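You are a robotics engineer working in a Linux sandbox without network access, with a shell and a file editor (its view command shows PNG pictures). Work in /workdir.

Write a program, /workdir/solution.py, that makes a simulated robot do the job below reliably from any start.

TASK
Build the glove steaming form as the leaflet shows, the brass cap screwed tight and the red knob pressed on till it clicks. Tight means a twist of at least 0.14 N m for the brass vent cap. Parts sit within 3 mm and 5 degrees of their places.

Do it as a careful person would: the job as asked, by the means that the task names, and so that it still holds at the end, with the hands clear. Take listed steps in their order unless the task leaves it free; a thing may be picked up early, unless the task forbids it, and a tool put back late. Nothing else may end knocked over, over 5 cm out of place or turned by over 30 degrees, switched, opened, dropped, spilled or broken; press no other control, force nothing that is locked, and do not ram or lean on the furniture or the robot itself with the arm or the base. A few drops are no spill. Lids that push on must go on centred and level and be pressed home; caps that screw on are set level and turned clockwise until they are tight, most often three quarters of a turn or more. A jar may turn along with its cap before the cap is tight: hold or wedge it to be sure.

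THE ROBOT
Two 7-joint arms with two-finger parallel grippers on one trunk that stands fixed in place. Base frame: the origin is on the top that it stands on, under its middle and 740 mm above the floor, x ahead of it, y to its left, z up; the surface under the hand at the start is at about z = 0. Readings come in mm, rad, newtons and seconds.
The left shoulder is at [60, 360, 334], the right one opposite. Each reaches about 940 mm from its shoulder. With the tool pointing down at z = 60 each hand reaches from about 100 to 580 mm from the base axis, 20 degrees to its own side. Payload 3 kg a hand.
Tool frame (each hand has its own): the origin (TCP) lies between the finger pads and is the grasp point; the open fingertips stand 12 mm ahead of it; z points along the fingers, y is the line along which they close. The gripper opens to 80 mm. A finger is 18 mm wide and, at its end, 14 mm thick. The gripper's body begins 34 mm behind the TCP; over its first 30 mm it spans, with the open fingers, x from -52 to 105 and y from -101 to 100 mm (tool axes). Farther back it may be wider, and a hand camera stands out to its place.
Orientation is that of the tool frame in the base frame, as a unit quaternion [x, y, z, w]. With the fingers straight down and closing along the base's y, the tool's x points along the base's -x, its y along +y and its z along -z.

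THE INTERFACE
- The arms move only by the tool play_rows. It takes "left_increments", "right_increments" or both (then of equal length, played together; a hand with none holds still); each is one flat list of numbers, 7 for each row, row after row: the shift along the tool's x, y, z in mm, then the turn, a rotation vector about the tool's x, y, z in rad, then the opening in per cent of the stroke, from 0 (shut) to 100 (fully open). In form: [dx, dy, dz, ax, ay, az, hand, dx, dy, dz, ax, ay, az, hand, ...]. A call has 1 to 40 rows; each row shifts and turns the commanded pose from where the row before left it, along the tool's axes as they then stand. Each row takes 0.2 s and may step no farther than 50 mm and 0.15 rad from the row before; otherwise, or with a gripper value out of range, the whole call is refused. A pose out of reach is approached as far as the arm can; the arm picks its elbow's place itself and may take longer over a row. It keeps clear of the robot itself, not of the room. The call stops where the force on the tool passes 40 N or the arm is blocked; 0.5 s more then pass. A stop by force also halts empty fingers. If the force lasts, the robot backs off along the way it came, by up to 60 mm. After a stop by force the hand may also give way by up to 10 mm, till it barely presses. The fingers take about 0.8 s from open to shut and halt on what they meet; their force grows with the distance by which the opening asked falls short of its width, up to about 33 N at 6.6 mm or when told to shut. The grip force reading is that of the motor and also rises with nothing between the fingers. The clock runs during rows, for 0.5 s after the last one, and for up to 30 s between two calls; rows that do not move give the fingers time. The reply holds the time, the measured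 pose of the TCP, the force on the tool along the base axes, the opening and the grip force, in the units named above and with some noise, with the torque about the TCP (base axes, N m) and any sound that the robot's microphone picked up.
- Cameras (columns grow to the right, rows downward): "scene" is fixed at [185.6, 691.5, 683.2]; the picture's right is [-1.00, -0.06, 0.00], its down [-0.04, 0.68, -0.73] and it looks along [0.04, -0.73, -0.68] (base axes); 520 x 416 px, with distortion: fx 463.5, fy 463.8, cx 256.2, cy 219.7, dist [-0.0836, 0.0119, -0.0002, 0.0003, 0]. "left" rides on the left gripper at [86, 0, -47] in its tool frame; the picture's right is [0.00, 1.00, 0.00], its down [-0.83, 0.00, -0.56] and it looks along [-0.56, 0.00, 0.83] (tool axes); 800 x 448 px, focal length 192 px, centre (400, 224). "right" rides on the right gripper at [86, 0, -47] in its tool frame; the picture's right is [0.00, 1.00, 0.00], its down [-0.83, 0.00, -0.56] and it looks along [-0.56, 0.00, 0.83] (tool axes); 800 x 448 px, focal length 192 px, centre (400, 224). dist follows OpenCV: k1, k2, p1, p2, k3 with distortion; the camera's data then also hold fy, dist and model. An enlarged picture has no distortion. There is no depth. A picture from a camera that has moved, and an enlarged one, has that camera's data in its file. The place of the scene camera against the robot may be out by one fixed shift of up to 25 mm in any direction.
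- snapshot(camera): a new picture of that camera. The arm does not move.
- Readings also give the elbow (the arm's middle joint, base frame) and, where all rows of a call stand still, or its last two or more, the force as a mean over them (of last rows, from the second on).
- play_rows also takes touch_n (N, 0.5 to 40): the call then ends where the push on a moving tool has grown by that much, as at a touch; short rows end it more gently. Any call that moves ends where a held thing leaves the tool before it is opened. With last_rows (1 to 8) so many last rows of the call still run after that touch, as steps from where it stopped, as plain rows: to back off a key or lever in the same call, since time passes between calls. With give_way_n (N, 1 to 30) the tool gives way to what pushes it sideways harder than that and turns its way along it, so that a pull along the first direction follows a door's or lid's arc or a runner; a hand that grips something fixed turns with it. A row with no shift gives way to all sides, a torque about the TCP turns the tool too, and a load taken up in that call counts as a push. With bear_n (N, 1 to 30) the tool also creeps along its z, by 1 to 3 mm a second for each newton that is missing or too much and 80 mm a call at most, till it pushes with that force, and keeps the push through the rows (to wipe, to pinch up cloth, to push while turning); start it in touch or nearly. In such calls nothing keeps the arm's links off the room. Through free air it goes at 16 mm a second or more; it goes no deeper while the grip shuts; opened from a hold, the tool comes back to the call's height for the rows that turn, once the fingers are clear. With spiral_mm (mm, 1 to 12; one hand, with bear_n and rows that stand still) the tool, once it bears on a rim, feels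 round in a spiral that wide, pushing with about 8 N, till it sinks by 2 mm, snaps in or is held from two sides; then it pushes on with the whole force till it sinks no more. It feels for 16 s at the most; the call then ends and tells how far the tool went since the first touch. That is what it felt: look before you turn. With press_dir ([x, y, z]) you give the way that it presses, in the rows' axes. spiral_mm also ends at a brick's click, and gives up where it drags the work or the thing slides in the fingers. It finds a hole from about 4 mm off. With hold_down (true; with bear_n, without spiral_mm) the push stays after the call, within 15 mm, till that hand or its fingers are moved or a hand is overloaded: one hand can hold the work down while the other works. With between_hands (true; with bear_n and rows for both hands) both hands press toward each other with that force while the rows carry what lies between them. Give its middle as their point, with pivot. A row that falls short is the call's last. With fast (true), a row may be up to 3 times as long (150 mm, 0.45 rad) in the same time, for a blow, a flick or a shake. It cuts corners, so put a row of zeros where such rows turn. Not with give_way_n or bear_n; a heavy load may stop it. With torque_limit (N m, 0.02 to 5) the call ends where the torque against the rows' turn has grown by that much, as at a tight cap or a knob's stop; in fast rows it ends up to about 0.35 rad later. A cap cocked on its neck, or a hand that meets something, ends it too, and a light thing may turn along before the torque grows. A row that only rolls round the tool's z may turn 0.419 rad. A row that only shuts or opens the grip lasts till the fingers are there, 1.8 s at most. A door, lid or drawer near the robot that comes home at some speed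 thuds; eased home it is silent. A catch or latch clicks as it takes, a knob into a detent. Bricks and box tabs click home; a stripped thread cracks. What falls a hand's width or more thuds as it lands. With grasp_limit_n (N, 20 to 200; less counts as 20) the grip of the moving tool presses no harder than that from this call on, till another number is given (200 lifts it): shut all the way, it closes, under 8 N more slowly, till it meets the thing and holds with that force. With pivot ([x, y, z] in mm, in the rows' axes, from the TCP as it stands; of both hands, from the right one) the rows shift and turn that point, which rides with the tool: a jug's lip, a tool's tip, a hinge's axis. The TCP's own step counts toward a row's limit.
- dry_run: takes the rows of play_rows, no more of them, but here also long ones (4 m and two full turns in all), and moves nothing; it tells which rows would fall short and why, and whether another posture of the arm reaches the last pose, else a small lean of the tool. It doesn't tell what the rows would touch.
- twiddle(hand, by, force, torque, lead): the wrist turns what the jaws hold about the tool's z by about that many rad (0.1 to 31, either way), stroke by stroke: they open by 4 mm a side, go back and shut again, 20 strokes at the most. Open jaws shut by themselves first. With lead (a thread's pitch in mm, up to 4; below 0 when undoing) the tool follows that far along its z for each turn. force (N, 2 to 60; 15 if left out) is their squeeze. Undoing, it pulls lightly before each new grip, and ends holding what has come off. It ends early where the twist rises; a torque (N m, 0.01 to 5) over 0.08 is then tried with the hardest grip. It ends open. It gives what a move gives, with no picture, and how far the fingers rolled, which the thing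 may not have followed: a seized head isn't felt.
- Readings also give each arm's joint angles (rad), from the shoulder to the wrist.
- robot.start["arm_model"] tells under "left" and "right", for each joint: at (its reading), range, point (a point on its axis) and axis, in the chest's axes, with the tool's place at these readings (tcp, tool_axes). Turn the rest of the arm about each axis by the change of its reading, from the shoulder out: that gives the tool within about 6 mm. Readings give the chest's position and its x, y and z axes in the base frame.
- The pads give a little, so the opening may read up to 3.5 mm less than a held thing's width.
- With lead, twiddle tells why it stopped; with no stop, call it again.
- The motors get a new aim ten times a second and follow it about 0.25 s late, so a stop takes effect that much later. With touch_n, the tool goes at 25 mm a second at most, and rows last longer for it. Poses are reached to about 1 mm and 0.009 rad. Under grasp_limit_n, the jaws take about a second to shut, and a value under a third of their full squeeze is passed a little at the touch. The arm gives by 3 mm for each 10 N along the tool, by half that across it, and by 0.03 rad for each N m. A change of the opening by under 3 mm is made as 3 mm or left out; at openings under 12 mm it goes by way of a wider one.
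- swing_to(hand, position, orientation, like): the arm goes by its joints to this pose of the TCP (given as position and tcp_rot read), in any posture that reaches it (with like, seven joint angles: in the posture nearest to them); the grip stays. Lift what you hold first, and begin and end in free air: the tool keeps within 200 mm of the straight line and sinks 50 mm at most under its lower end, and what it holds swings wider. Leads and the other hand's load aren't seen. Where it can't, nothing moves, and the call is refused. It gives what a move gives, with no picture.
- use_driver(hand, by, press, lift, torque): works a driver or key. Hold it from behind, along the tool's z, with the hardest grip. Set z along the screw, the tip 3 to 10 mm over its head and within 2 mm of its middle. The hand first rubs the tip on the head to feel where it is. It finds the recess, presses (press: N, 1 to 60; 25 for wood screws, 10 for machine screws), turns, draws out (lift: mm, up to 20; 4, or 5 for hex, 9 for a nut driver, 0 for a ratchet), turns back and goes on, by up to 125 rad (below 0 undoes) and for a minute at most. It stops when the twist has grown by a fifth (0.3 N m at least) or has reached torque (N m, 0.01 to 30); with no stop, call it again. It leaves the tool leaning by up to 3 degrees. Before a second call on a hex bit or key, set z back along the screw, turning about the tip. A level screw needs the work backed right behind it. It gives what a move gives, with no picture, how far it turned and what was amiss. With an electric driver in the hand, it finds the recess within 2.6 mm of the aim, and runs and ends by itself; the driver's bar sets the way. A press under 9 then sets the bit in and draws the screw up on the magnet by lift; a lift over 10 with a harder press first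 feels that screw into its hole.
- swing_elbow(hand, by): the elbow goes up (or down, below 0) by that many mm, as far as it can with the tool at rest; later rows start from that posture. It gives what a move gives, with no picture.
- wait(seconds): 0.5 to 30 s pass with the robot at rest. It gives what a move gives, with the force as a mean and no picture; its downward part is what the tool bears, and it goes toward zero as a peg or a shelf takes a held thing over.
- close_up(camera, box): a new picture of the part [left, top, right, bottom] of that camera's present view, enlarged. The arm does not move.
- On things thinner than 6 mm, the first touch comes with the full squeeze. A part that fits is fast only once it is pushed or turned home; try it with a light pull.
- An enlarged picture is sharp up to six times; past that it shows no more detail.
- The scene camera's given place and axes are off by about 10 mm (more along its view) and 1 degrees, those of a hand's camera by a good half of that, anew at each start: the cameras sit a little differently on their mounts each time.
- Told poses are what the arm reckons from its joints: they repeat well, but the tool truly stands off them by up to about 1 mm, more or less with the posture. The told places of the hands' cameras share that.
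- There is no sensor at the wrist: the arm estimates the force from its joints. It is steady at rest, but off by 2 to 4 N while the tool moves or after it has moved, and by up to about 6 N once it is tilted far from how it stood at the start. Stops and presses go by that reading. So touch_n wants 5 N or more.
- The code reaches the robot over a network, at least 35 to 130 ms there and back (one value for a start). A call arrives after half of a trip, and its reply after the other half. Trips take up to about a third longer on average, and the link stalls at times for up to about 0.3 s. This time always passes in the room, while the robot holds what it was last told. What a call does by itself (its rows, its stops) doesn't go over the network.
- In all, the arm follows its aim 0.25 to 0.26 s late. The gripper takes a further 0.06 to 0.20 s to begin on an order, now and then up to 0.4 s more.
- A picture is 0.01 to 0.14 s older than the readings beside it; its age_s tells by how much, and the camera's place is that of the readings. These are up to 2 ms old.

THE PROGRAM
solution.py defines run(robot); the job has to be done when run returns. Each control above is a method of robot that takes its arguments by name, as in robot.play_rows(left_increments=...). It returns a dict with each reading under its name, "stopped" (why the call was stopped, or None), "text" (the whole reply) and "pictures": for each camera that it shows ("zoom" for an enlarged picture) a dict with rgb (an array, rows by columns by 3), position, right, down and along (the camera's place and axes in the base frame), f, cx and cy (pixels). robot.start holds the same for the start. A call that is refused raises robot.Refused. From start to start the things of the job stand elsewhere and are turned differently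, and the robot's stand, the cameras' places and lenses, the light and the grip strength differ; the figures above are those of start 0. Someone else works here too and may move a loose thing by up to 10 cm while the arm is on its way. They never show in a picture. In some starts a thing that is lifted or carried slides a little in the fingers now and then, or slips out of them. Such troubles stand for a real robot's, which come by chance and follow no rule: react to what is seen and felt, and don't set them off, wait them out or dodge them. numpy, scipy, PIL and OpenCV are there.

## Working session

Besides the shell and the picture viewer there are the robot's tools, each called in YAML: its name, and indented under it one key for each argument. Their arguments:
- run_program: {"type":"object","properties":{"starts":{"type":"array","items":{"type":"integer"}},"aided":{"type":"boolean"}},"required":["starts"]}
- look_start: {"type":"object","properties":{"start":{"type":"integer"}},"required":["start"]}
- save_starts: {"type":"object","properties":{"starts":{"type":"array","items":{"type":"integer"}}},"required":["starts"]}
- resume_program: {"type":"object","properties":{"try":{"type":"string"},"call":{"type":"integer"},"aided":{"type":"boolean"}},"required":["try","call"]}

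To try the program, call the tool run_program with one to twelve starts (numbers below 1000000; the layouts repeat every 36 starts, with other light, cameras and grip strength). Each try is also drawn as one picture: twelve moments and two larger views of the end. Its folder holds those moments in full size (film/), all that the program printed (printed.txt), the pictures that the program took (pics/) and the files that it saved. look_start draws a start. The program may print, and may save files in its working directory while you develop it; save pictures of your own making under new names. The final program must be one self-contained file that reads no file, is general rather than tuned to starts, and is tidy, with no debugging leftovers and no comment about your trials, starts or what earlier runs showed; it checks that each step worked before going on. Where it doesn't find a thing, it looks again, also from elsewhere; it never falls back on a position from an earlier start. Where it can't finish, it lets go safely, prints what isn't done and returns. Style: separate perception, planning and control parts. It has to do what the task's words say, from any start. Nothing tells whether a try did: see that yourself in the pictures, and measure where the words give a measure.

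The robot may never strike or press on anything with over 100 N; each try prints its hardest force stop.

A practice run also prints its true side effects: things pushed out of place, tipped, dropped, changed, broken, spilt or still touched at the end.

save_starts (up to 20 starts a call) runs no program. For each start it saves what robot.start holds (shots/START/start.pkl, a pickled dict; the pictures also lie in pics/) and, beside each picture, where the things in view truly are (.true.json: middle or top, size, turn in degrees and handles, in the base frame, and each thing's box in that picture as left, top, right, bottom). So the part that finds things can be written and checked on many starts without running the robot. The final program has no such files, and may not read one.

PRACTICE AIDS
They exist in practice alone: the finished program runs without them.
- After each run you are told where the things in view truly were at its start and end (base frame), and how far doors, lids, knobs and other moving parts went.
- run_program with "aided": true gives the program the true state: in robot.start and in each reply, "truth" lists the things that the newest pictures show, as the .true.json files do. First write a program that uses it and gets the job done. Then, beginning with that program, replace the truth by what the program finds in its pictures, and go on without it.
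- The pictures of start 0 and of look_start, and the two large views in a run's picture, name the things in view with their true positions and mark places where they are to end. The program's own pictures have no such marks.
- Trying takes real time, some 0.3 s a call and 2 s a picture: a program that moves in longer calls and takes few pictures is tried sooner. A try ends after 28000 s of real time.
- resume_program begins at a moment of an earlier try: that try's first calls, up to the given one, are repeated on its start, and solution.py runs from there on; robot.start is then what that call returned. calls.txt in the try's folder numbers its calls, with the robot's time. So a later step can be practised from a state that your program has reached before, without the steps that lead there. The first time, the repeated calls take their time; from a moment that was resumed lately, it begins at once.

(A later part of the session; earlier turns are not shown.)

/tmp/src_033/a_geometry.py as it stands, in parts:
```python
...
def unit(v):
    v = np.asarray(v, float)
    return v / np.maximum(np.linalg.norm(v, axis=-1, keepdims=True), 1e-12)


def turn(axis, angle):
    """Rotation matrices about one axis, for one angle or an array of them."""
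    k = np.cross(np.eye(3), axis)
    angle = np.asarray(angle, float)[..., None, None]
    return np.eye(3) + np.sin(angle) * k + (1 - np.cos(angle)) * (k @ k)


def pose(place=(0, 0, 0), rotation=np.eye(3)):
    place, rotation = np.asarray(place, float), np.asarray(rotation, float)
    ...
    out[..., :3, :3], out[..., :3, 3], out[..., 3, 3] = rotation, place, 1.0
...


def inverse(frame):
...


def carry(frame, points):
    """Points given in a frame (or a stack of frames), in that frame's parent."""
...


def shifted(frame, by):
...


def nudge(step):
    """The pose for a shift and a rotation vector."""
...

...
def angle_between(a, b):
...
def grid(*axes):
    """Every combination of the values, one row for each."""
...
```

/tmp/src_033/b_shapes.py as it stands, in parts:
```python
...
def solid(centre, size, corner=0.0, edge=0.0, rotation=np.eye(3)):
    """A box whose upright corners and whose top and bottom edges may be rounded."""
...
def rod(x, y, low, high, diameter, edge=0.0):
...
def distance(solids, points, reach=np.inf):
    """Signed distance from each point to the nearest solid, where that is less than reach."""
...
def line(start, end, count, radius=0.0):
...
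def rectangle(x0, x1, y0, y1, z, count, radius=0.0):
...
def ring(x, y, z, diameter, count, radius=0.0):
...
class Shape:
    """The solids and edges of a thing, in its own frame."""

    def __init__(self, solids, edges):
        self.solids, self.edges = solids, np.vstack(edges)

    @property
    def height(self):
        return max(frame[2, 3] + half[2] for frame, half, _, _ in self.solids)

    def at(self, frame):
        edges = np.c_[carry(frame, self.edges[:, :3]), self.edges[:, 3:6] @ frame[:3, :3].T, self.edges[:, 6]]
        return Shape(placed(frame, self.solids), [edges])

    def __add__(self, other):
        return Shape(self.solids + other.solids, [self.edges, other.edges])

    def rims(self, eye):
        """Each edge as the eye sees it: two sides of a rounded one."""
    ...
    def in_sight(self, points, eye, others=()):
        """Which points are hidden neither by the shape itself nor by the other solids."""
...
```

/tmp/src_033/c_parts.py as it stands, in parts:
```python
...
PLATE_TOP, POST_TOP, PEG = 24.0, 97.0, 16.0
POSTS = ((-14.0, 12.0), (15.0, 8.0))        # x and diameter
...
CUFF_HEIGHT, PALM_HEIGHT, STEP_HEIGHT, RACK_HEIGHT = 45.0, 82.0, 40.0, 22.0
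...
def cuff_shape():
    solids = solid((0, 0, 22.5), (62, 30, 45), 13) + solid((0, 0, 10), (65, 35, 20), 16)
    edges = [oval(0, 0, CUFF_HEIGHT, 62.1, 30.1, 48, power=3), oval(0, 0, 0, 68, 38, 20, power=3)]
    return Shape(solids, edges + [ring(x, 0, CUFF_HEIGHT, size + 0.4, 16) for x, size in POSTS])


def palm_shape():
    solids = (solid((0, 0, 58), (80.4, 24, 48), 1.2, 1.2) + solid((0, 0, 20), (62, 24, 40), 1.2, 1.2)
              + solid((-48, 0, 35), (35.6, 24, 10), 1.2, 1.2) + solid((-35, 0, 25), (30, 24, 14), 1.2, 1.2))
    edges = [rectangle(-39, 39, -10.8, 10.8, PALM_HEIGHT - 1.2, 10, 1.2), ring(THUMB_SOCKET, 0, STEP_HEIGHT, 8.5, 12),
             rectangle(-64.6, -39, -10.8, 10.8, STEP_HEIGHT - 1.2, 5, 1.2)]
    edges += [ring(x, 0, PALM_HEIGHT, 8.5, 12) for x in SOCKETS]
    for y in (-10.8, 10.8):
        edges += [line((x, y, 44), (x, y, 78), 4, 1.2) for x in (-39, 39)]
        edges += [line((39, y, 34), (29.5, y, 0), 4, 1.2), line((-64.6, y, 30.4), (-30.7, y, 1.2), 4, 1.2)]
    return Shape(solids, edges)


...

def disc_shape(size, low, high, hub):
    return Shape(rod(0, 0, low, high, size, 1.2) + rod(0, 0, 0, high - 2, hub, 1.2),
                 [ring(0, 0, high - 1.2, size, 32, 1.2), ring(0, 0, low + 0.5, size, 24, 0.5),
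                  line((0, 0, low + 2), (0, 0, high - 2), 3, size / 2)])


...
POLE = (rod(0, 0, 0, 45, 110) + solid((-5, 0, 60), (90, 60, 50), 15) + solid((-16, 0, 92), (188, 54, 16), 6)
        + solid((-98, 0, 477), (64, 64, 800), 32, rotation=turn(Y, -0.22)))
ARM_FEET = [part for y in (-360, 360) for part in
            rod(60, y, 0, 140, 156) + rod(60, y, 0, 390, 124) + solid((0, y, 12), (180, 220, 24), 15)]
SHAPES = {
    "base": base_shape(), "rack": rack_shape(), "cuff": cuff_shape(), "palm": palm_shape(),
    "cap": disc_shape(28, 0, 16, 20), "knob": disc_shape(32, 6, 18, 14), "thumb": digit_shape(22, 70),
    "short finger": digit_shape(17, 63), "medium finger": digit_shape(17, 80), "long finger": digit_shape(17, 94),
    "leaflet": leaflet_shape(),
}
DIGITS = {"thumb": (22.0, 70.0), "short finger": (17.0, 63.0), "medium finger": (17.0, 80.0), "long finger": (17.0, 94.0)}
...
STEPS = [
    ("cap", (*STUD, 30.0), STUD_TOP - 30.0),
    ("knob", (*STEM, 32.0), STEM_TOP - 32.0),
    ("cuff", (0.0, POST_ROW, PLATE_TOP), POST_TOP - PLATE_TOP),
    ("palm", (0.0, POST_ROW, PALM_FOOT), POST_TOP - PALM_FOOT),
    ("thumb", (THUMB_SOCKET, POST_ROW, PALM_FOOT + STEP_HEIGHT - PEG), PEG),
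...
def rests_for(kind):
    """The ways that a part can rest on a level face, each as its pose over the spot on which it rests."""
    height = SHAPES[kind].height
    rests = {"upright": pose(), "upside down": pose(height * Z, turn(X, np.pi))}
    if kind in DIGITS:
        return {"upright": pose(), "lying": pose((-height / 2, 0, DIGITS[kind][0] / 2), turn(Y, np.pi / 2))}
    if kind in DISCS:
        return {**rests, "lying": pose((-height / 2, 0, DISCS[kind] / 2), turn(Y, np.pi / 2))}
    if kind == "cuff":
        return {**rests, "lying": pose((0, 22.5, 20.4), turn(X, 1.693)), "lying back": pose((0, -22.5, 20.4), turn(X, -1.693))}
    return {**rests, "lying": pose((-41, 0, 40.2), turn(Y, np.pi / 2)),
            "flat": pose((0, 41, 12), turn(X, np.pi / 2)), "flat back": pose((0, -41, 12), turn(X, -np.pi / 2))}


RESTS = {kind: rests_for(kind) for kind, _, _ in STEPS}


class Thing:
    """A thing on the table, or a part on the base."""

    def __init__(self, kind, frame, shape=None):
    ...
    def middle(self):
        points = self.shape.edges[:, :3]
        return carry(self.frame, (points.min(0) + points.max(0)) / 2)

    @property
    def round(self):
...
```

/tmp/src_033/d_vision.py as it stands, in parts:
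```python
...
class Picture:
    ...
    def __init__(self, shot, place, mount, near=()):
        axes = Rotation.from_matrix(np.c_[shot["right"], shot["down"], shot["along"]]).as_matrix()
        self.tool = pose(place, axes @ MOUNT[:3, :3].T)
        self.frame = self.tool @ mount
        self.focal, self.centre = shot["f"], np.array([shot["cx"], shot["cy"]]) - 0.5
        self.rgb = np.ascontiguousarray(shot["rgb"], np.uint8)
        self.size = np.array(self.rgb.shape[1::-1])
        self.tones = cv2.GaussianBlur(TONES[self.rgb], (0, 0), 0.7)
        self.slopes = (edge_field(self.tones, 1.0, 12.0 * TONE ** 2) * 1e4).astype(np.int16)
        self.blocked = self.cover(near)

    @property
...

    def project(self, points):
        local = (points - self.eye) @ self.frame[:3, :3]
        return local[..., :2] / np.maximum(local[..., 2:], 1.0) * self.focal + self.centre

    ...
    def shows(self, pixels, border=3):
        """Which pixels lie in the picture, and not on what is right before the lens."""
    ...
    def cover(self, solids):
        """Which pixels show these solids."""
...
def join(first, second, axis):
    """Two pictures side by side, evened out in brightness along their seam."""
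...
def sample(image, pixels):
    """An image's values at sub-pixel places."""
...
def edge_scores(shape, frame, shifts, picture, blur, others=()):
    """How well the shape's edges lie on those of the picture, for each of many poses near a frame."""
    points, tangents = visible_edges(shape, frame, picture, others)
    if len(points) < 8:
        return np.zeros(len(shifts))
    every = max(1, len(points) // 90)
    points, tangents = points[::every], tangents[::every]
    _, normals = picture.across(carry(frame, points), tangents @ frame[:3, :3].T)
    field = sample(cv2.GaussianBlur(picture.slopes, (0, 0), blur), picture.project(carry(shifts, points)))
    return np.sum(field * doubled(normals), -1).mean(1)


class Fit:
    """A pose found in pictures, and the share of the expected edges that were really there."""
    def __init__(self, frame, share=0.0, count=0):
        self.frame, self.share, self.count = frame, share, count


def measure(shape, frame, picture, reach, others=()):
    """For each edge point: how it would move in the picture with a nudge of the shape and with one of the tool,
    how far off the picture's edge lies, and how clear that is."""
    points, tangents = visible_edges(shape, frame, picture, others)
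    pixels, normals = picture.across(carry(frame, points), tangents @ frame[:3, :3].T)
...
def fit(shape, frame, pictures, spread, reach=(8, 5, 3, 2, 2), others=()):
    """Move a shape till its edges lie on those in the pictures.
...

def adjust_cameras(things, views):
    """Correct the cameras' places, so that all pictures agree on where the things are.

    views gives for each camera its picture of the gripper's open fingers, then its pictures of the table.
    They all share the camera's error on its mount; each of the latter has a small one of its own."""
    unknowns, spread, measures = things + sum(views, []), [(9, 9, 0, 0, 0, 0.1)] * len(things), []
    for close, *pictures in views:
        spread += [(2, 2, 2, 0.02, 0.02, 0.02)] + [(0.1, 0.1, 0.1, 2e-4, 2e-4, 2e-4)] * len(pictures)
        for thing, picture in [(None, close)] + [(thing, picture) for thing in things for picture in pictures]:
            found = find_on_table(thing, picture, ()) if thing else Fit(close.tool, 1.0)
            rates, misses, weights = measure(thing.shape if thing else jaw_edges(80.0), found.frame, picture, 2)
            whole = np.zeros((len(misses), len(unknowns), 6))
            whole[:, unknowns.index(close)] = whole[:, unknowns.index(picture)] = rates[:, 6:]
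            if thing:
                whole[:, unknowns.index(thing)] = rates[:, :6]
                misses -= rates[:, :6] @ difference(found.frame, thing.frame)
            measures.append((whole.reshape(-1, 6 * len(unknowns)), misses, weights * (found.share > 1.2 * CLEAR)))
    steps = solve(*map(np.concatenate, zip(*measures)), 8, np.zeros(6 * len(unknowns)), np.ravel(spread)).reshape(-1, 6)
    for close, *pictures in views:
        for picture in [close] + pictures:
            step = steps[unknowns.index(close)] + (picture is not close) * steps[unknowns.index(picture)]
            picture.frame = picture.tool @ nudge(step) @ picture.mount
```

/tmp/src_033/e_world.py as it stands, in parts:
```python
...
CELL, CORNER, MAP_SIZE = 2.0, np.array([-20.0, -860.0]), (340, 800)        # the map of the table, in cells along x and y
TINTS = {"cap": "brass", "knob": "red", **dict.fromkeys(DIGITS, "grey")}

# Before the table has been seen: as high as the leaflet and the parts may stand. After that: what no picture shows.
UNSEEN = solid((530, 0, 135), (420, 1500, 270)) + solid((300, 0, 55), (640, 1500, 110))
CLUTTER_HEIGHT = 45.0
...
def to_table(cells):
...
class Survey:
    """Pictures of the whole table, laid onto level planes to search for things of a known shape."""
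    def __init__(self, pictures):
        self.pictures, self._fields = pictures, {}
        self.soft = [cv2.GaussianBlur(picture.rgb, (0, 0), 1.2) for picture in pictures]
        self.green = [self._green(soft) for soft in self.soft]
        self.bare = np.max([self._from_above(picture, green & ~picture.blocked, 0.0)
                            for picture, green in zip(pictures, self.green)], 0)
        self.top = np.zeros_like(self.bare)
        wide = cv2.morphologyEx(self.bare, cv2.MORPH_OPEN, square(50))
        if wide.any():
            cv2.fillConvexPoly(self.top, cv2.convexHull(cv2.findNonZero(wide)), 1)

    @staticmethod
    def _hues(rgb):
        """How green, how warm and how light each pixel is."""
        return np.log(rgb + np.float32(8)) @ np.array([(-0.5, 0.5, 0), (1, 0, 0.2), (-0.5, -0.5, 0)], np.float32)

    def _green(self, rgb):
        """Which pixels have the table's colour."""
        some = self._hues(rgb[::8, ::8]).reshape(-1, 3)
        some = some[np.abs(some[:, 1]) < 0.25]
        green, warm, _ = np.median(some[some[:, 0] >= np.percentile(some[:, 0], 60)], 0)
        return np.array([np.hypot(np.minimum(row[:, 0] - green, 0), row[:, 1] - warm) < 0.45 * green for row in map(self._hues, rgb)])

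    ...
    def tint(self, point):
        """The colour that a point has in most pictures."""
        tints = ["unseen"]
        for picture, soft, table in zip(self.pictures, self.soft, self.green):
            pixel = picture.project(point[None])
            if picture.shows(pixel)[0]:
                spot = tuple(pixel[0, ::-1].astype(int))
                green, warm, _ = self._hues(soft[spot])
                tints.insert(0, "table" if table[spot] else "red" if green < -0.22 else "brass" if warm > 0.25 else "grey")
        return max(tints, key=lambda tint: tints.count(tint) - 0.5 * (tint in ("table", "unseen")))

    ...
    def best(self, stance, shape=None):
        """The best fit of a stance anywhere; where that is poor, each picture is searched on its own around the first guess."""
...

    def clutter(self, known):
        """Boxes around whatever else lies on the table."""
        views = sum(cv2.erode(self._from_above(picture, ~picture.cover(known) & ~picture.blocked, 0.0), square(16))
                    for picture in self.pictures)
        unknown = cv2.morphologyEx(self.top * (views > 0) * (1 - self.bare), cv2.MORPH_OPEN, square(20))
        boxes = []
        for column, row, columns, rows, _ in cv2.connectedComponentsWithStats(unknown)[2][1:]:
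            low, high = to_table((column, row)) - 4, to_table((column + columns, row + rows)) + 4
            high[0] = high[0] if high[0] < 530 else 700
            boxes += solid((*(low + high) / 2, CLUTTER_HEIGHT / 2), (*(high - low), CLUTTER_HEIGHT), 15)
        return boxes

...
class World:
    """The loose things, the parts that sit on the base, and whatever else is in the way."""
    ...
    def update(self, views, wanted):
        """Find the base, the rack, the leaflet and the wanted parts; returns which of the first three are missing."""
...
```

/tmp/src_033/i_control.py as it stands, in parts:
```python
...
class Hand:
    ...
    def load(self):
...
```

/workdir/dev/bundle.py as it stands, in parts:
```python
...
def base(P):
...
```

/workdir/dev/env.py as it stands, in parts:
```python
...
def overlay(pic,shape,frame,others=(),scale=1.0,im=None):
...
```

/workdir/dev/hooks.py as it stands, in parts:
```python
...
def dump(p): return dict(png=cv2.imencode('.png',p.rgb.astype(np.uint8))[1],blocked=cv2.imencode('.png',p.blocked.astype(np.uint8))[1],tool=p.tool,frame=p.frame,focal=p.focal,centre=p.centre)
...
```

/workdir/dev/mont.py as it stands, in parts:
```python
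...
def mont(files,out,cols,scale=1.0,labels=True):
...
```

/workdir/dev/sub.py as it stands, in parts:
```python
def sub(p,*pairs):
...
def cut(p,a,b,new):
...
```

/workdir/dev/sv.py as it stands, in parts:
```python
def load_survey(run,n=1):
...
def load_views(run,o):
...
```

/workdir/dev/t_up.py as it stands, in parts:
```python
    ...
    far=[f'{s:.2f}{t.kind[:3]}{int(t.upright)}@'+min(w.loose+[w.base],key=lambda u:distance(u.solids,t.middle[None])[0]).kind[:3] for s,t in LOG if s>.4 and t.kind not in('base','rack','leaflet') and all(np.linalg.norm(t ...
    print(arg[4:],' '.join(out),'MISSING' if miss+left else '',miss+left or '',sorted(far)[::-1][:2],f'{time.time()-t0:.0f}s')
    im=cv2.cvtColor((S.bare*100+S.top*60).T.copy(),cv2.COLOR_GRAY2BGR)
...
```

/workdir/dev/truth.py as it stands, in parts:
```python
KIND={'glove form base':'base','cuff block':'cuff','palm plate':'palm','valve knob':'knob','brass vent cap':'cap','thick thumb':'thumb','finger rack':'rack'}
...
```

View /workdir/dev/m.png

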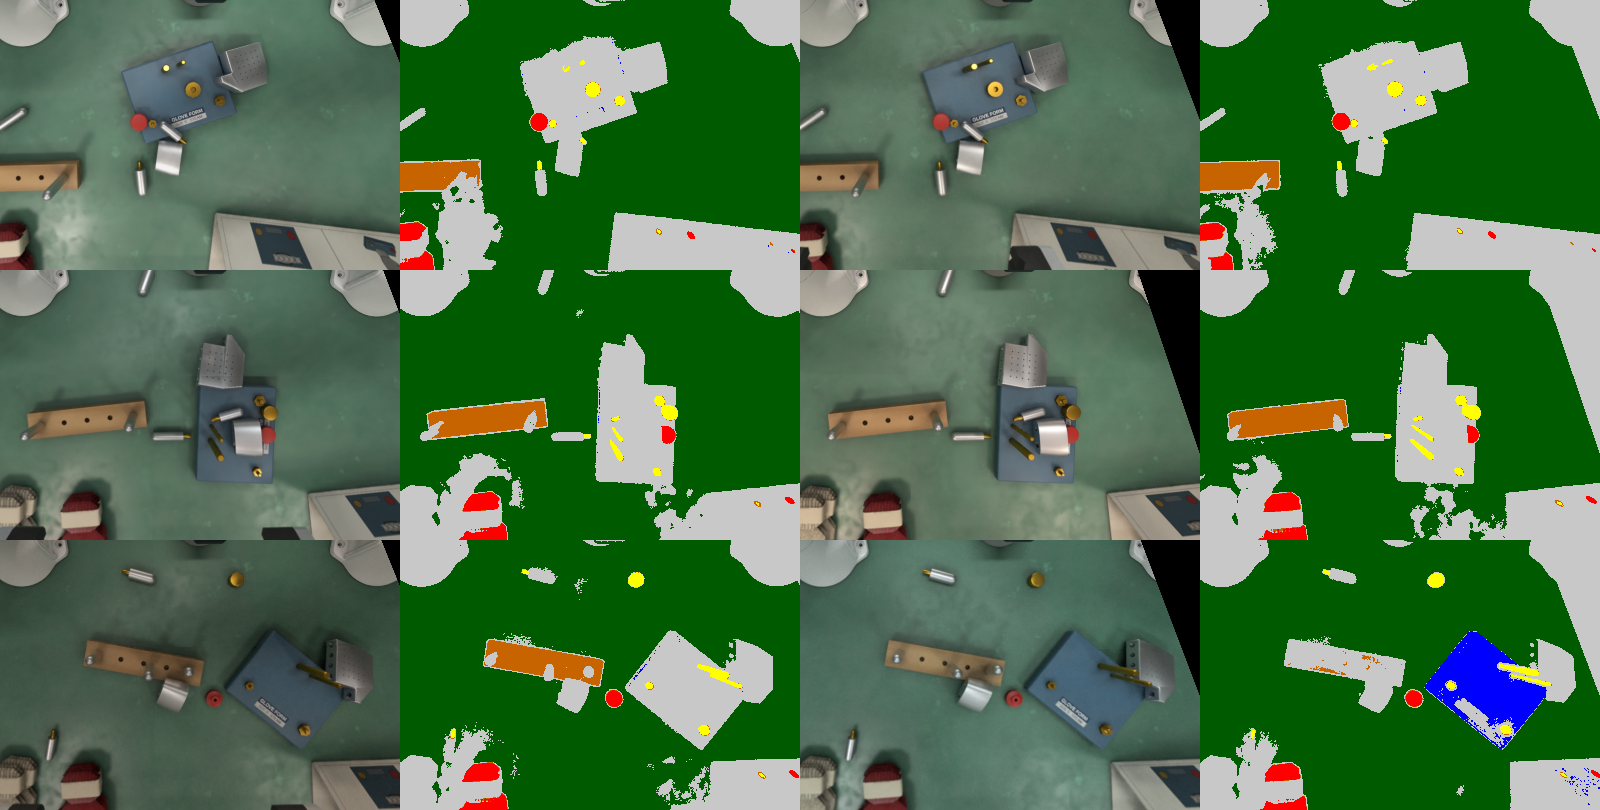

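```bash
cd /workdir; export OMP_NUM_THREADS=1 OPENBLAS_NUM_THREADS=1; cat > /tmp/v3.py <<'EOF'
exec(open('/workdir/dev/env.py').read());exec(open('/workdir/dev/sv.py').read());exec(open('/workdir/dev/truth.py').read())
from collections import defaultdict
D=defaultdict(list)
for d in sorted(glob.glob('/workdir/runs/036_*'))+sorted(glob.glob('/workdir/runs/033_*')):
    r=d.split('/')[-1];o=load_survey(r,2 if '036' in r else 1);S=Survey(o['pics'])
    for p,soft,g in zip(S.pictures,S.soft,S.green):
        tab=np.median(S._hues(soft[::8,::8][g[::8,::8]]),0);D['table'].append(tab)
        for t in o['truth']:
            k=KIND.get(t['name'],t['name']);c=np.array(t['centre'],float)
            if k=='base': c[2]=24
            if k=='rack': c=c+turn(Z,np.radians(t['yaw']))@(20,12,11)
            if k in DIGITS: k='digit' if t['tilt']>45 else 'x'
            if k not in('base','rack','cap','knob','cuff','palm','digit'): continue
            px=p.project(c[None])
            if p.shows(px,12)[0]:
                x,y=px[0].astype(int);D[k].append(S._hues(soft[y-6:y+7,x-6:x+7]).mean((0,1))-tab)
for k,v in D.items(): print(k,len(v),*[np.percentile(np.array(v)[:,i],[3,20,50,80,97]) for i in range(3)])
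EOF
python /tmp/v3.py
```

```text
table 80 [0.2  0.21 0.22 0.23 0.24] [-0.12 -0.08 -0.06 -0.04 -0.01] [0.91 0.94 0.97 0.98 1.  ]
base 71 [-0.22 -0.18 -0.16 -0.15 -0.1 ] [-0.16 -0.14 -0.12 -0.09  0.07] [-0.1  -0.03 -0.02 -0.    0.11]
cuff 62 [-0.23 -0.22 -0.21 -0.16 -0.06] [-0.    0.03  0.06  0.07  0.08] [-0.13 -0.03  0.06  0.11  0.14]
palm 61 [-0.23 -0.22 -0.19 -0.09 -0.04] [-0.02  0.01  0.05  0.07  0.09] [-0.07 -0.05 -0.    0.08  0.12]
digit 119 [-0.23 -0.22 -0.21 -0.2  -0.18] [0.04 0.06 0.06 0.07 0.08] [0.01 0.05 0.08 0.11 0.12]
knob 71 [-0.76 -0.71 -0.66 -0.62 -0.54] [0.45 0.52 0.58 0.64 0.73] [-0.21 -0.16 -0.12 -0.09 -0.06]
cap 71 [-0.15  0.12  0.16  0.18  0.28] [0.14 0.61 0.68 0.71 0.73] [-0.11 -0.05  0.    0.08  0.16]
rack 77 [-0.17 -0.16 -0.15 -0.14 -0.13] [0.14 0.3  0.32 0.34 0.36] [-0.03  0.01  0.02  0.03  0.04]
```

```bash
cd /workdir; cat > /tmp/e2.py <<'EOF'
import sys; sys.path.insert(0,'/workdir/dev')
from sub import *
# ---- shapes
sub('src/c_parts.py','''    return Shape(solids, edges + [ring(x, 0, CUFF_HEIGHT, size + 0.4, 16) for x, size in POSTS])
''','''    edges += [ring(x, 0, z, size + 0.4, 16) for x, size in POSTS for z in (0, CUFF_HEIGHT)]
    edges += [line((x, 0, z - 1), (x, 0, z + 1), 1, 18.8 - z / 11.5) for x in (-15.8, 15.8) for z in range(5, 41, 5)]
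    return Shape(solids, edges)
''','''             rectangle(-64.6, -39, -10.8, 10.8, STEP_HEIGHT - 1.2, 5, 1.2)]
''','''             rectangle(-64.6, -39, -10.8, 10.8, STEP_HEIGHT - 1.2, 5, 1.2), rectangle(-30, 29, -10.8, 10.8, 1.2, 4, 1.2)]
''','''def disc_shape(size, low, high, hub):
    return Shape(rod(0, 0, low, high, size, 1.2) + rod(0, 0, 0, high - 2, hub, 1.2),
                 [ring(0, 0, high - 1.2, size, 32, 1.2), ring(0, 0, low + 0.5, size, 24, 0.5),
                  line((0, 0, low + 2), (0, 0, high - 2), 3, size / 2)])
''','''def disc_shape(size, low, high, hub, bore):
    edges = [ring(0, 0, high - 1.2, size, 32, 1.2), ring(0, 0, low + 0.5, size, 24, 0.5), ring(0, 0, 0, bore, 16),
             line((0, 0, low + 2), (0, 0, high - 2), 3, size / 2)]
    return Shape(rod(0, 0, low, high, size, 1.2) + rod(0, 0, 0, high - 2, hub, 1.2), edges + [ring(0, 0, 0, hub, 10)] * (low > 0))
''','''disc_shape(28, 0, 16, 20)''','''disc_shape(28, 0, 16, 20, 10)''','''disc_shape(32, 6, 18, 14)''','''disc_shape(32, 6, 18, 14, 6)''',
'''        return {**rests, "lying": pose((0, 22.5, 20.4), turn(X, 1.693)), "lying back": pose((0, -22.5, 20.4), turn(X, -1.693))}
    return {**rests, "lying": pose((-41, 0, 40.2), turn(Y, np.pi / 2)),
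''','''        return {**rests, "lying": pose((0, 22.5, 20.4), turn(X, 1.693)), "lying back": pose((0, -22.5, 20.4), turn(X, -1.693)),
                "on end": pose((-22.5, 0, 34), turn(Y, 1.65)), "on end back": pose((22.5, 0, 34), turn(Y, -1.65))}
    return {**rests, "lying": pose((-41, 0, 40.2), turn(Y, np.pi / 2)), "slanted": pose((38, 0, 20), turn(Y, -0.7)),
''','''RESTS = {kind: rests_for(kind) for kind, _, _ in STEPS}
''','''RESTS = {kind: rests_for(kind) for kind, _, _ in STEPS}

# The half turns after which a part looks nearly the same.
TWINS = {kind: [pose(SHAPES[kind].middle, turn(axis, np.pi)) @ pose(-SHAPES[kind].middle) for axis in axes]
         for kind, axes in (("cap", [X]), ("knob", [X]), ("cuff", [X, Y, Z]))}
''','''        points = self.shape.edges[:, :3]
        return carry(self.frame, (points.min(0) + points.max(0)) / 2)
''','''        return carry(self.frame, self.shape.middle)
''')
sub('src/b_shapes.py','''    def at(self, frame):''','''    @property
    def middle(self):
        return (self.edges[:, :3].min(0) + self.edges[:, :3].max(0)) / 2

    def at(self, frame):''')
# ---- vision
sub('src/d_vision.py','''        self.blocked = self.cover(near)
''','''        self.blocked, self._blurred = self.cover(near), (0, None)
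''','''    def project(self, points):''','''    def blurred(self, blur):
        """The slopes, spread by so many pixels."""
        if self._blurred[0] != blur:
            self._blurred = blur, cv2.GaussianBlur(self.slopes, (0, 0), blur)
        return self._blurred[1]

    def project(self, points):''','''sample(cv2.GaussianBlur(picture.slopes, (0, 0), blur), picture''','''sample(picture.blurred(blur), picture''',
'''        self.frame, self.share, self.count = frame, share, count
''','''        self.frame, self.share, self.count = frame, share, count

    @property
    def merit(self):
        """The edge points that were there, less those that were not."""
        return self.count * (2 - 1 / self.share) if self.count else -np.inf
''','''def adjust_cameras(''','''def find_fallen(thing, pictures, others):
    """Fits for a part that lies in any way, within about 25 mm of where it is thought to be."""
    shape, spot, guesses = thing.shape.at(pose(-thing.shape.middle)), thing.middle, []
    attitudes = [turn(Z, way) @ turn(Y, lean) @ turn(Z, spin) for lean in np.linspace(0, np.pi, 9)
                 for spin in np.arange(0, 6.2, 7 if thing.round else 2 * np.pi / max(1, round(16 * np.sin(lean))))
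                 for way in np.radians(np.arange(0, 360, 10 if thing.round else 15))]
    for picture in pictures[:2]:
        across = grid(np.arange(-27, 28, 3), np.arange(-27, 28, 3), [0]) @ picture.frame[:3, :3].T
        along, matches = np.outer(np.arange(-36, 37, 3), unit(picture.eye - spot)), []
        for rotation in attitudes:
            scores = edge_scores(shape, pose(spot, rotation), pose(spot + across, rotation), picture, 3.0)
            matches.append((scores.max(), spot + across[scores.argmax()], rotation))
        for _, place, rotation in sorted(matches, key=lambda match: -match[0])[:30]:
            frames = pose(place + along, rotation)
            scores = sum(edge_scores(shape, pose(place, rotation), frames, each, 3.0) for each in pictures)
            guesses.append((scores.max(), frames[scores.argmax()]))
    fits = [fit(shape, frame, pictures, (4, 4, 4, 0.15, 0.15, 0.15), (8, 6, 4, 3, 2, 2), others)
            for _, frame in sorted(guesses, key=lambda guess: -guess[0])[:12]]
    return [Fit(found.frame @ pose(-thing.shape.middle), found.share, found.count) for found in fits]


def adjust_cameras(''')
# ---- world
sub('src/e_world.py','''TINTS = {"cap": "brass", "knob": "red", **dict.fromkeys(DIGITS, "grey")}
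''','''TINTS = {"cap": "brass", "knob": "red", **dict.fromkeys(DIGITS, "grey")}
HUES = {"table": (0, 0), "grey": (-0.21, 0.06), "blue": (-0.16, -0.12), "wood": (-0.15, 0.32),      # how much greener and warmer
        "red": (-0.66, 0.58), "brass": (0.16, 0.68)}                                                # than the table each tint is
''','''        self.green = [self._green(soft) for soft in self.soft]
        self.bare = np.max([self._from_above(picture, green & ~picture.blocked, 0.0)
                            for picture, green in zip(pictures, self.green)], 0)
''','''        self.table_hues = [self._table_hue(soft) for soft in self.soft]
        self.bare = np.max([self._from_above(picture, self._green(soft, *hue) & ~picture.blocked, 0.0)
                            for picture, soft, hue in zip(pictures, self.soft, self.table_hues)], 0)
''')
cut('src/e_world.py','''    def _green(self, rgb):''','''    @staticmethod
    def _from_above''','''    def _table_hue(self, rgb):
        some = self._hues(rgb[::8, ::8]).reshape(-1, 3)[:, :2]
        some = some[np.abs(some[:, 1]) < 0.25]
        return np.median(some[some[:, 0] >= np.percentile(some[:, 0], 60)], 0)

    def _green(self, rgb, green, warm):
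        """Which pixels have the table's colour."""
        return np.array([np.hypot(np.minimum(row[:, 0] - green, 0), row[:, 1] - warm) < 0.45 * green for row in map(self._hues, rgb)])

    def _tints(self, rgb, table_hue):
        """For each pixel, the number of its tint."""
        hues = self._hues(rgb)[..., :2] - table_hue
        return np.argmin([np.linalg.norm(hues - hue, axis=-1) for hue in HUES.values()], 0)

''')
cut('src/e_world.py','''        for picture, soft, table in zip(self.pictures, self.soft, self.green):''','''        return max(tints''','''        for picture, soft, table_hue in zip(self.pictures, self.soft, self.table_hues):
            pixel = picture.project(point[None])
            if picture.shows(pixel)[0]:
                tints.insert(0, list(HUES)[self._tints(soft[tuple(pixel[0, ::-1].astype(int))], table_hue)])
''')
sub('src/e_world.py','''    def clutter(self, known):''','''    def suspects(self, kind, known):
        """The places on the table or on the base's plate at which the pictures show a part's tint, and nothing known."""
        heights, maps = (10, 10 + PLATE_TOP), []
        for height in heights:
            hits, views = 0.0, 0.5
            for picture, soft, table_hue in zip(self.pictures, self.soft, self.table_hues):
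                seen = self._from_above(picture, ~picture.blocked & ~picture.cover(known), height)
                hits += seen * (self._tints(self._from_above(picture, soft, height), table_hue) == list(HUES).index(TINTS.get(kind, "grey")))
                views += seen
            maps.append(cv2.GaussianBlur((hits / views) ** 2 * self.top, (0, 0), SHAPES[kind].height / 6 / CELL + 1))
        strength = np.max(maps, 0) * np.clip((640 - CORNER[0] - CELL * np.arange(MAP_SIZE[0])) / 160, 0, 1)
        for _ in range(5):
            _, peak, _, spot = cv2.minMaxLoc(strength)
            cv2.circle(strength, spot, int((15 + SHAPES[kind].height / 2) / CELL), 0, -1)
            if peak > 0.04:
                yield np.r_[to_table(spot), heights[np.argmax([each[spot[::-1]] for each in maps])]]

    def hunt(self, kind, known, supports):
        """For each suspect place, the part as it best fits there while it rests on something, and the share of its edges that shows."""
        shape, solids = SHAPES[kind], known + supports
        for spot in self.suspects(kind, known):
            pictures = [picture for picture in self.pictures if picture.shows(picture.project(spot[None]))[0]]
            pictures.sort(key=lambda picture: angle_between(picture.eye - spot, Z) + 9 * ~shape.in_sight(spot[None], picture.eye, known)[0])
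            fits = find_fallen(Thing(kind, pose(spot - shape.middle)), pictures, solids) if len(pictures) > 1 else []
            for found in sorted(fits, key=lambda found: -found.merit):
                gap = np.min(distance(solids, carry(found.frame, shape.edges[:, :3]), 60.0) - shape.edges[:, 6])
                if abs(gap) < 5:
                    yield found.share, Thing(kind, shifted(found.frame, -np.clip(gap, -2, 2) * Z))
                    break

    def clutter(self, known):''')
EOF
python /tmp/e2.py; cat > dev/t_hunt.py <<'EOF'
# python dev/t_hunt.py RUN[:n] kinds  -> hunts with the regular finds as known things
exec(open('/workdir/dev/env.py').read());exec(open('/workdir/dev/sv.py').read());exec(open('/workdir/dev/truth.py').read())
run,_,n=sys.argv[1].partition(':');o=load_survey(run,int(n or 2));w=World();w.base=Thing('base',o['base']);w.mounted=[Thing(*m) for m in o['mounted']]
w.update([[c]+P for c,P in load_views(run,o)],o['wanted']+['x']);S=Survey(o['pics']);T={}
for t in o['truth']: T.setdefault(KIND.get(t['name'],t['name']),[]).append(t)
ims=[];out=[]
for kind in sys.argv[2].split(','):
    kind=kind.replace('_',' finger')
    if kind not in T: continue
    t=max(T[kind],key=lambda t:t['tilt']);c=np.array(t['centre'],float);t0=time.time()
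    keep=[x for x in w.loose if x.kind not in RESTS or np.linalg.norm(x.middle-c)>25 and any(np.linalg.norm(x.middle-y['centre'])<6 for y in T.get(x.kind,[]))]
    known=POLE+ARM_FEET+w.base.solids[1:]+[s for x in keep+w.mounted if x.kind!='rack' for s in x.solids];sup=w.base.solids[:1]+[s for x in keep if x.kind=='rack' for s in x.solids]+solid((0,0,-50),(4000,4000,100))
    res=[]
    for s,x in S.hunt(kind,known,sup):
        res.append((s,x))
        if s>.7: break
    s,x=max(res,key=lambda r:r[0],default=(0,None))
    out.append(f"{kind[:3]} z{c[2]:.0f} t{t['tilt']}: "+' '.join(f'{s:.2f}/e{np.linalg.norm(x.middle-c):.0f}/t{np.degrees(np.arccos(x.frame[2,2])):.0f}' for s,x in res)+f' {time.time()-t0:.0f}s')
    p=min(o['pics'],key=lambda p:np.linalg.norm(p.eye-c));im=overlay(p,x.shape,x.frame,known+sup) if x else p.rgb[...,::-1].copy()
    u,v=np.clip(p.project(c).astype(int),90,p.size-90);im=np.ascontiguousarray(im[v-90:v+90,u-90:u+90]);cv2.putText(im,f'{run[9:]} {kind[:3]} {s:.2f}',(2,12),0,.45,(255,255,255));ims.append(im)
print(sys.argv[1][4:],' | '.join(out));pickle.dump(ims,open(f'/tmp/h_{run}.pkl','wb'))
EOF
cat > dev/t_hunt.sh <<'EOF'
cd /workdir; export OMP_NUM_THREADS=1 OPENBLAS_NUM_THREADS=1; rm -f /tmp/h_0*.pkl
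for r in 74 76 84 96 97 99 101 104; do echo 036_start$r:${2:-2}; done | xargs -P2 -I{} python dev/t_hunt.py {} $1
python -c "
exec(open('/workdir/dev/env.py').read());mont([i for f in sorted(glob.glob('/tmp/h_0*.pkl')) for i in pickle.load(open(f,'rb'))],'dev/m.png',8)"
EOF
time bash dev/t_hunt.sh cap,knob,short_,medium_
```

```text
start76:2 cap z14 t90: 0.77/e0/t90 2s | kno z9 t0: 0.34/e342/t57 9s | sho z33 t90: 0.58/e529/t46 0.41/e211/t22 0.43/e506/t71 0.59/e394/t49 9s | med z9 t90: 0.36/e513/t110 0.45/e409/t41 0.46/e533/t74 9s
start74:2 cap z32 t0: 0.47/e117/t49 5s | kno z9 t0:  9s | sho z31 t0: 0.43/e185/t70 0.54/e480/t44 0.43/e191/t67 9s | med z33 t90: 0.44/e298/t72 0.43/e711/t26 9s
start84:2 cap z32 t0: 0.55/e564/t124 0.59/e105/t90 0.53/e777/t113 5s | kno z9 t180:  8s | sho z9 t90: 0.46/e149/t75 0.53/e465/t49 0.58/e490/t43 0.50/e362/t47 9s | med z33 t90: 0.41/e107/t39 0.38/e580/t96 9s
start96:2 cap z8 t0: 0.57/e577/t109 5s | kno z9 t0:  8s | sho z31 t0: 0.43/e462/t69 0.54/e447/t73 0.51/e451/t46 0.37/e170/t53 9s | med z46 t0: 0.46/e711/t68 0.37/e463/t49 0.53/e707/t66 8s
start97:2 cap z32 t180: 0.40/e366/t89 0.49/e97/t117 8s | kno z9 t180:  8s | sho z31 t0:  9s | med z33 t90: 0.41/e40/t46 0.34/e108/t95 9s
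start99:2 cap z8 t0: 0.39/e199/t69 0.48/e634/t102 8s | kno z9 t180:  8s | sho z9 t90: 0.44/e582/t44 0.44/e287/t64 0.32/e584/t46 0.50/e89/t47 9s | med z46 t0: 0.39/e475/t44 0.43/e173/t48 9s
start101:2 cap z32 t180: 0.43/e198/t91 0.47/e98/t84 5s | kno z33 t0: 0.38/e332/t52 8s | sho z32 t90: 0.46/e152/t38 0.45/e73/t60 0.57/e506/t46 0.56/e511/t43 9s | med z9 t90: 0.36/e437/t22 0.43/e343/t68 0.48/e253/t63 0.25/e324/t130 9s
start104:2 cap z32 t0: 0.67/e82/t68 0.31/e652/t101 0.43/e359/t98 8s | kno z33 t0: 0.38/e363/t95 8s | sho z33 t90: 0.36/e72/t48 0.35/e37/t152 0.26/e119/t57 0.49/e491/t44 9s | med z9 t90: 0.37/e201/t72 0.42/e166/t84 0.38/e346/t134 0.36/e235/t63 9s
real	2m40.697s
user	5m10.512s
sys	0m1.668s
```

```bash
cd /workdir; export OMP_NUM_THREADS=1 OPENBLAS_NUM_THREADS=1; cat > /tmp/d3.py <<'EOF'
exec(open('/workdir/dev/env.py').read());exec(open('/workdir/dev/sv.py').read());exec(open('/workdir/dev/truth.py').read())
o=load_survey('036_start74',2);S=Survey(o['pics']);base=Thing('base',o['base']);known=POLE+ARM_FEET+base.solids[1:]
print([(t['name'],t['centre']) for t in o['truth'] if 'knob' in t['name'] or 'cap' in t['name']])
for k in('knob','cap','medium finger'): print(k,[s for s in S.suspects(k,known)])
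sp=next(S.suspects('knob',known));sh=SHAPES['knob']
for f in find_fallen(Thing('knob',pose(sp-sh.middle)),S.pictures,known)[:4]: print(f.frame[:3,3],f.frame[:3,2],f.share,f.count)
EOF
python /tmp/d3.py
```

```text
[('valve knob', [264.0, -255.0, 9.0]), ('brass vent cap', [420.0, 272.0, 32.0])]
knob [array([ 264., -256.,   10.]), array([ 492., -328.,   34.]), array([ 502., -350.,   10.]), array([ 490., -304.,   34.]), array([ 548., -310.,   34.])]
cap [array([420., 276.,  34.]), array([434., 294.,  10.]), array([160., 598.,  34.]), array([144., 614.,  10.]), array([350., 200.,  34.])]
medium finger [array([240., -58.,  10.]), array([480., 190.,  34.]), array([492., 362.,  34.]), array([ 492., -468.,   34.]), array([508., 414.,  10.])]
[ 263.02 -254.39   -0.61] [ 0.03 -0.11  0.99] 0.8578680203045685 169
[ 262.93 -254.5    -0.59] [ 0.03 -0.1   0.99] 0.8520408163265306 167
[ 262.98 -254.45   -0.59] [ 0.03 -0.1   0.99] 0.8527918781725888 168
[ 262.98 -254.48   -0.58] [ 0.03 -0.1   0.99] 0.8578680203045685 169
```

```bash
cd /workdir; cat > /tmp/e3.py <<'EOF'
import sys; sys.path.insert(0,'/workdir/dev')
from sub import *
sub('src/c_parts.py','''    @property
    def upright(self):''','''    @property
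    def lean(self):
        """The rotation vector that would make it rest on a level face."""
        up = self.frame[:3, :3] @ RESTS[self.kind][self.rest][2, :3] if self.kind in RESTS else Z
        return unit(np.cross(up, Z)) * angle_between(up, Z)

    def gap(self, solids):
        """How far it is from the table and from these solids."""
        points = np.vstack([self.shape.at(self.frame).rims(1e4 * axis)[0] for axis in (X, Y)])
        return min(points[:, 2].min(), distance(solids, points, 60.0).min())

    @property
    def upright(self):''')
cut('src/d_vision.py','''    fits = [fit(shape, frame, pictures, (4, 4, 4''','''def adjust_cameras(''','''    fits = [fit(shape, frame, pictures, (4, 4, 4, 0.15, 0.15, 0.15), (8, 6, 4, 3, 2, 2), others)
            for _, frame in sorted(guesses, key=lambda guess: -guess[0])[:12]]
    for found in sorted(fits, key=lambda found: -found.merit):
        found.frame = found.frame @ pose(-thing.shape.middle)
        if abs(Thing(thing.kind, found.frame).gap(others)) < 5:
            level = find_level(Thing(thing.kind, found.frame), pictures, others)
            return level if level.share > found.share - 0.07 and level.count > 0.8 * found.count else found
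    return Fit(thing.frame)


def find_level(thing, pictures, others):
    """The pose of a part that seems to lean a little, if it rests on a level face instead."""
    axes = pose(thing.middle)
    thing = Thing(thing.kind, axes @ nudge(np.r_[0, 0, 0, thing.lean]) @ inverse(axes) @ thing.frame)
    local = inverse(axes) @ shifted(thing.frame, -thing.gap(others) * Z)
    found = fit(thing.shape.at(local), axes, pictures, (3, 3, 0, 0, 0, 0.05), (4, 3, 2, 2), others)
    return Fit(found.frame @ local, found.share, found.count)


''')
sub('src/d_vision.py','''"""Fits for a part that lies in any way,''','''"""The pose of a part that lies in any way,''')
cut('src/e_world.py','''            fits = find_fallen(''','''    def clutter(self''','''            if len(pictures) > 1:
                found = find_fallen(Thing(kind, pose(spot - shape.middle)), pictures, known + supports)
                yield found.share, Thing(kind, found.frame)

''')
sub('src/e_world.py','''        shape, solids = SHAPES[kind], known + supports
''','''        shape = SHAPES[kind]
''')
sub('dev/t_hunt.py','+solid((0,0,-50),(4000,4000,100))','')
EOF
python /tmp/e3.py; time bash dev/t_hunt.sh cap,knob,short_,medium_
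```

```text
start74:2 cap z32 t0: 0.97/e2/t4 2s | kno z9 t0: 0.88/e2/t6 2s | sho z31 t0: 0.43/e185/t70 0.00/e469/t0 0.54/e480/t44 0.42/e190/t72 0.31/e259/t8 10s | med z33 t90: 0.41/e298/t72 0.43/e711/t26 0.00/e759/t0 0.24/e24/t26 0.00/e594/t0 9s
start76:2 cap z14 t90: 0.77/e0/t90 2s | kno z9 t0: 0.93/e1/t5 2s | sho z33 t90: 0.00/e514/t0 0.55/e528/t45 0.41/e211/t22 0.42/e507/t71 0.59/e394/t49 10s | med z9 t90: 0.00/e491/t0 0.00/e198/t0 0.43/e513/t90 0.45/e409/t41 0.50/e487/t90 9s
start96:2 cap z8 t0: 0.86/e1/t0 2s | kno z9 t0: 0.89/e1/t3 2s | sho z31 t0: 0.43/e462/t69 0.54/e447/t73 0.50/e451/t46 0.37/e170/t53 0.00/e472/t0 9s | med z46 t0: 0.46/e711/t68 0.00/e127/t0 0.36/e463/t49 0.55/e707/t66 0.00/e184/t0 9s
start84:2 cap z32 t0: 0.53/e564/t129 0.58/e105/t90 0.53/e777/t113 5s | kno z9 t180: 0.98/e5/t2 2s | sho z9 t90: 0.46/e149/t75 0.53/e465/t49 0.00/e187/t0 0.58/e490/t43 0.48/e361/t45 9s | med z33 t90: 0.41/e107/t39 0.42/e582/t90 0.42/e48/t90 0.00/e627/t0 0.00/e473/t0 9s
start97:2 cap z32 t180: 0.74/e3/t6 2s | kno z9 t180: 0.68/e1/t0 0.00/e506/t0 0.00/e529/t0 0.00/e494/t0 0.00/e531/t0 8s | sho z31 t0: 0.00/e147/t0 0.00/e461/t0 0.00/e131/t0 0.00/e193/t0 0.00/e507/t0 9s | med z33 t90: 0.41/e39/t46 0.00/e435/t0 0.00/e124/t0 0.00/e483/t0 0.31/e107/t90 9s
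start99:2 cap z8 t0: 0.92/e2/t5 2s | kno z9 t180: 0.00/e2/t0 0.00/e291/t0 0.00/e314/t0 0.00/e271/t0 0.00/e298/t0 8s | sho z9 t90: 0.44/e583/t44 0.44/e287/t64 0.00/e90/t0 0.54/e597/t43 0.47/e83/t43 9s | med z46 t0: 0.39/e475/t44 0.00/e286/t0 0.41/e173/t48 0.36/e491/t44 0.00/e342/t0 9s
start101:2 cap z32 t180: 0.97/e1/t1 2s | kno z33 t0: 0.80/e1/t0 2s | sho z32 t90: 0.46/e152/t38 0.46/e73/t60 0.57/e505/t46 0.00/e229/t0 0.56/e511/t43 9s | med z9 t90: 0.36/e437/t22 0.41/e343/t68 0.48/e253/t63 0.31/e324/t130 0.00/e516/t0 9s
start104:2 cap z32 t0: 0.94/e2/t5 2s | kno z33 t0: 0.00/e373/t0 0.61/e1/tnan 0.39/e402/tnan 0.34/e363/t90 0.00/e379/t0 8s | sho z33 t90: 0.36/e72/t48 0.00/e451/t0 0.35/e37/t152 0.00/e137/t0 0.49/e491/t44 9s | med z9 t90: 0.37/e143/t48 0.00/e338/t0 0.39/e167/t90 0.37/e347/t135 0.00/e230/t0 9s/workdir/dev/t_hunt.py:18: RuntimeWarning: invalid value encountered in arccos
  out.append(f"{kind[:3]} z{c[2]:.0f} t{t['tilt']}: "+' '.join(f'{s:.2f}/e{np.linalg.norm(x.middle-c):.0f}/t{np.degrees(np.arccos(x.frame[2,2])):.0f}' for s,x in res)+f' {time.time()-t0:.0f}s')

real	2m13.710s
user	4m15.982s
sys	0m1.571s
```

```bash
cd /workdir; export OMP_NUM_THREADS=1 OPENBLAS_NUM_THREADS=1; cat > /tmp/v4.py <<'EOF'
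exec(open('/workdir/dev/env.py').read());exec(open('/workdir/dev/sv.py').read());exec(open('/workdir/dev/truth.py').read())
ims=[]
for r in ('036_start76','036_start84','036_start104'):
    o=load_survey(r,2);S=Survey(o['pics']);base=Thing('base',o['base']);known=POLE+ARM_FEET+base.solids[1:]+S.best(STANCES[2])[1].solids
    for height in (10,34):
        hits,views=0.,.5
        for p,soft,th in zip(S.pictures,S.soft,S.table_hues):
            seen=S._from_above(p,~p.blocked&~p.cover(known),height);hits+=seen*(S._tints(S._from_above(p,soft,height),th)==1);views+=seen
        ims.append(cv2.cvtColor((((hits/views)**2*S.top)*255).astype(np.uint8).T[:320,120:].copy(),cv2.COLOR_GRAY2BGR))
mont(ims,'dev/m.png',2)
EOF
python /tmp/v4.py
```

```text
(no output)
```

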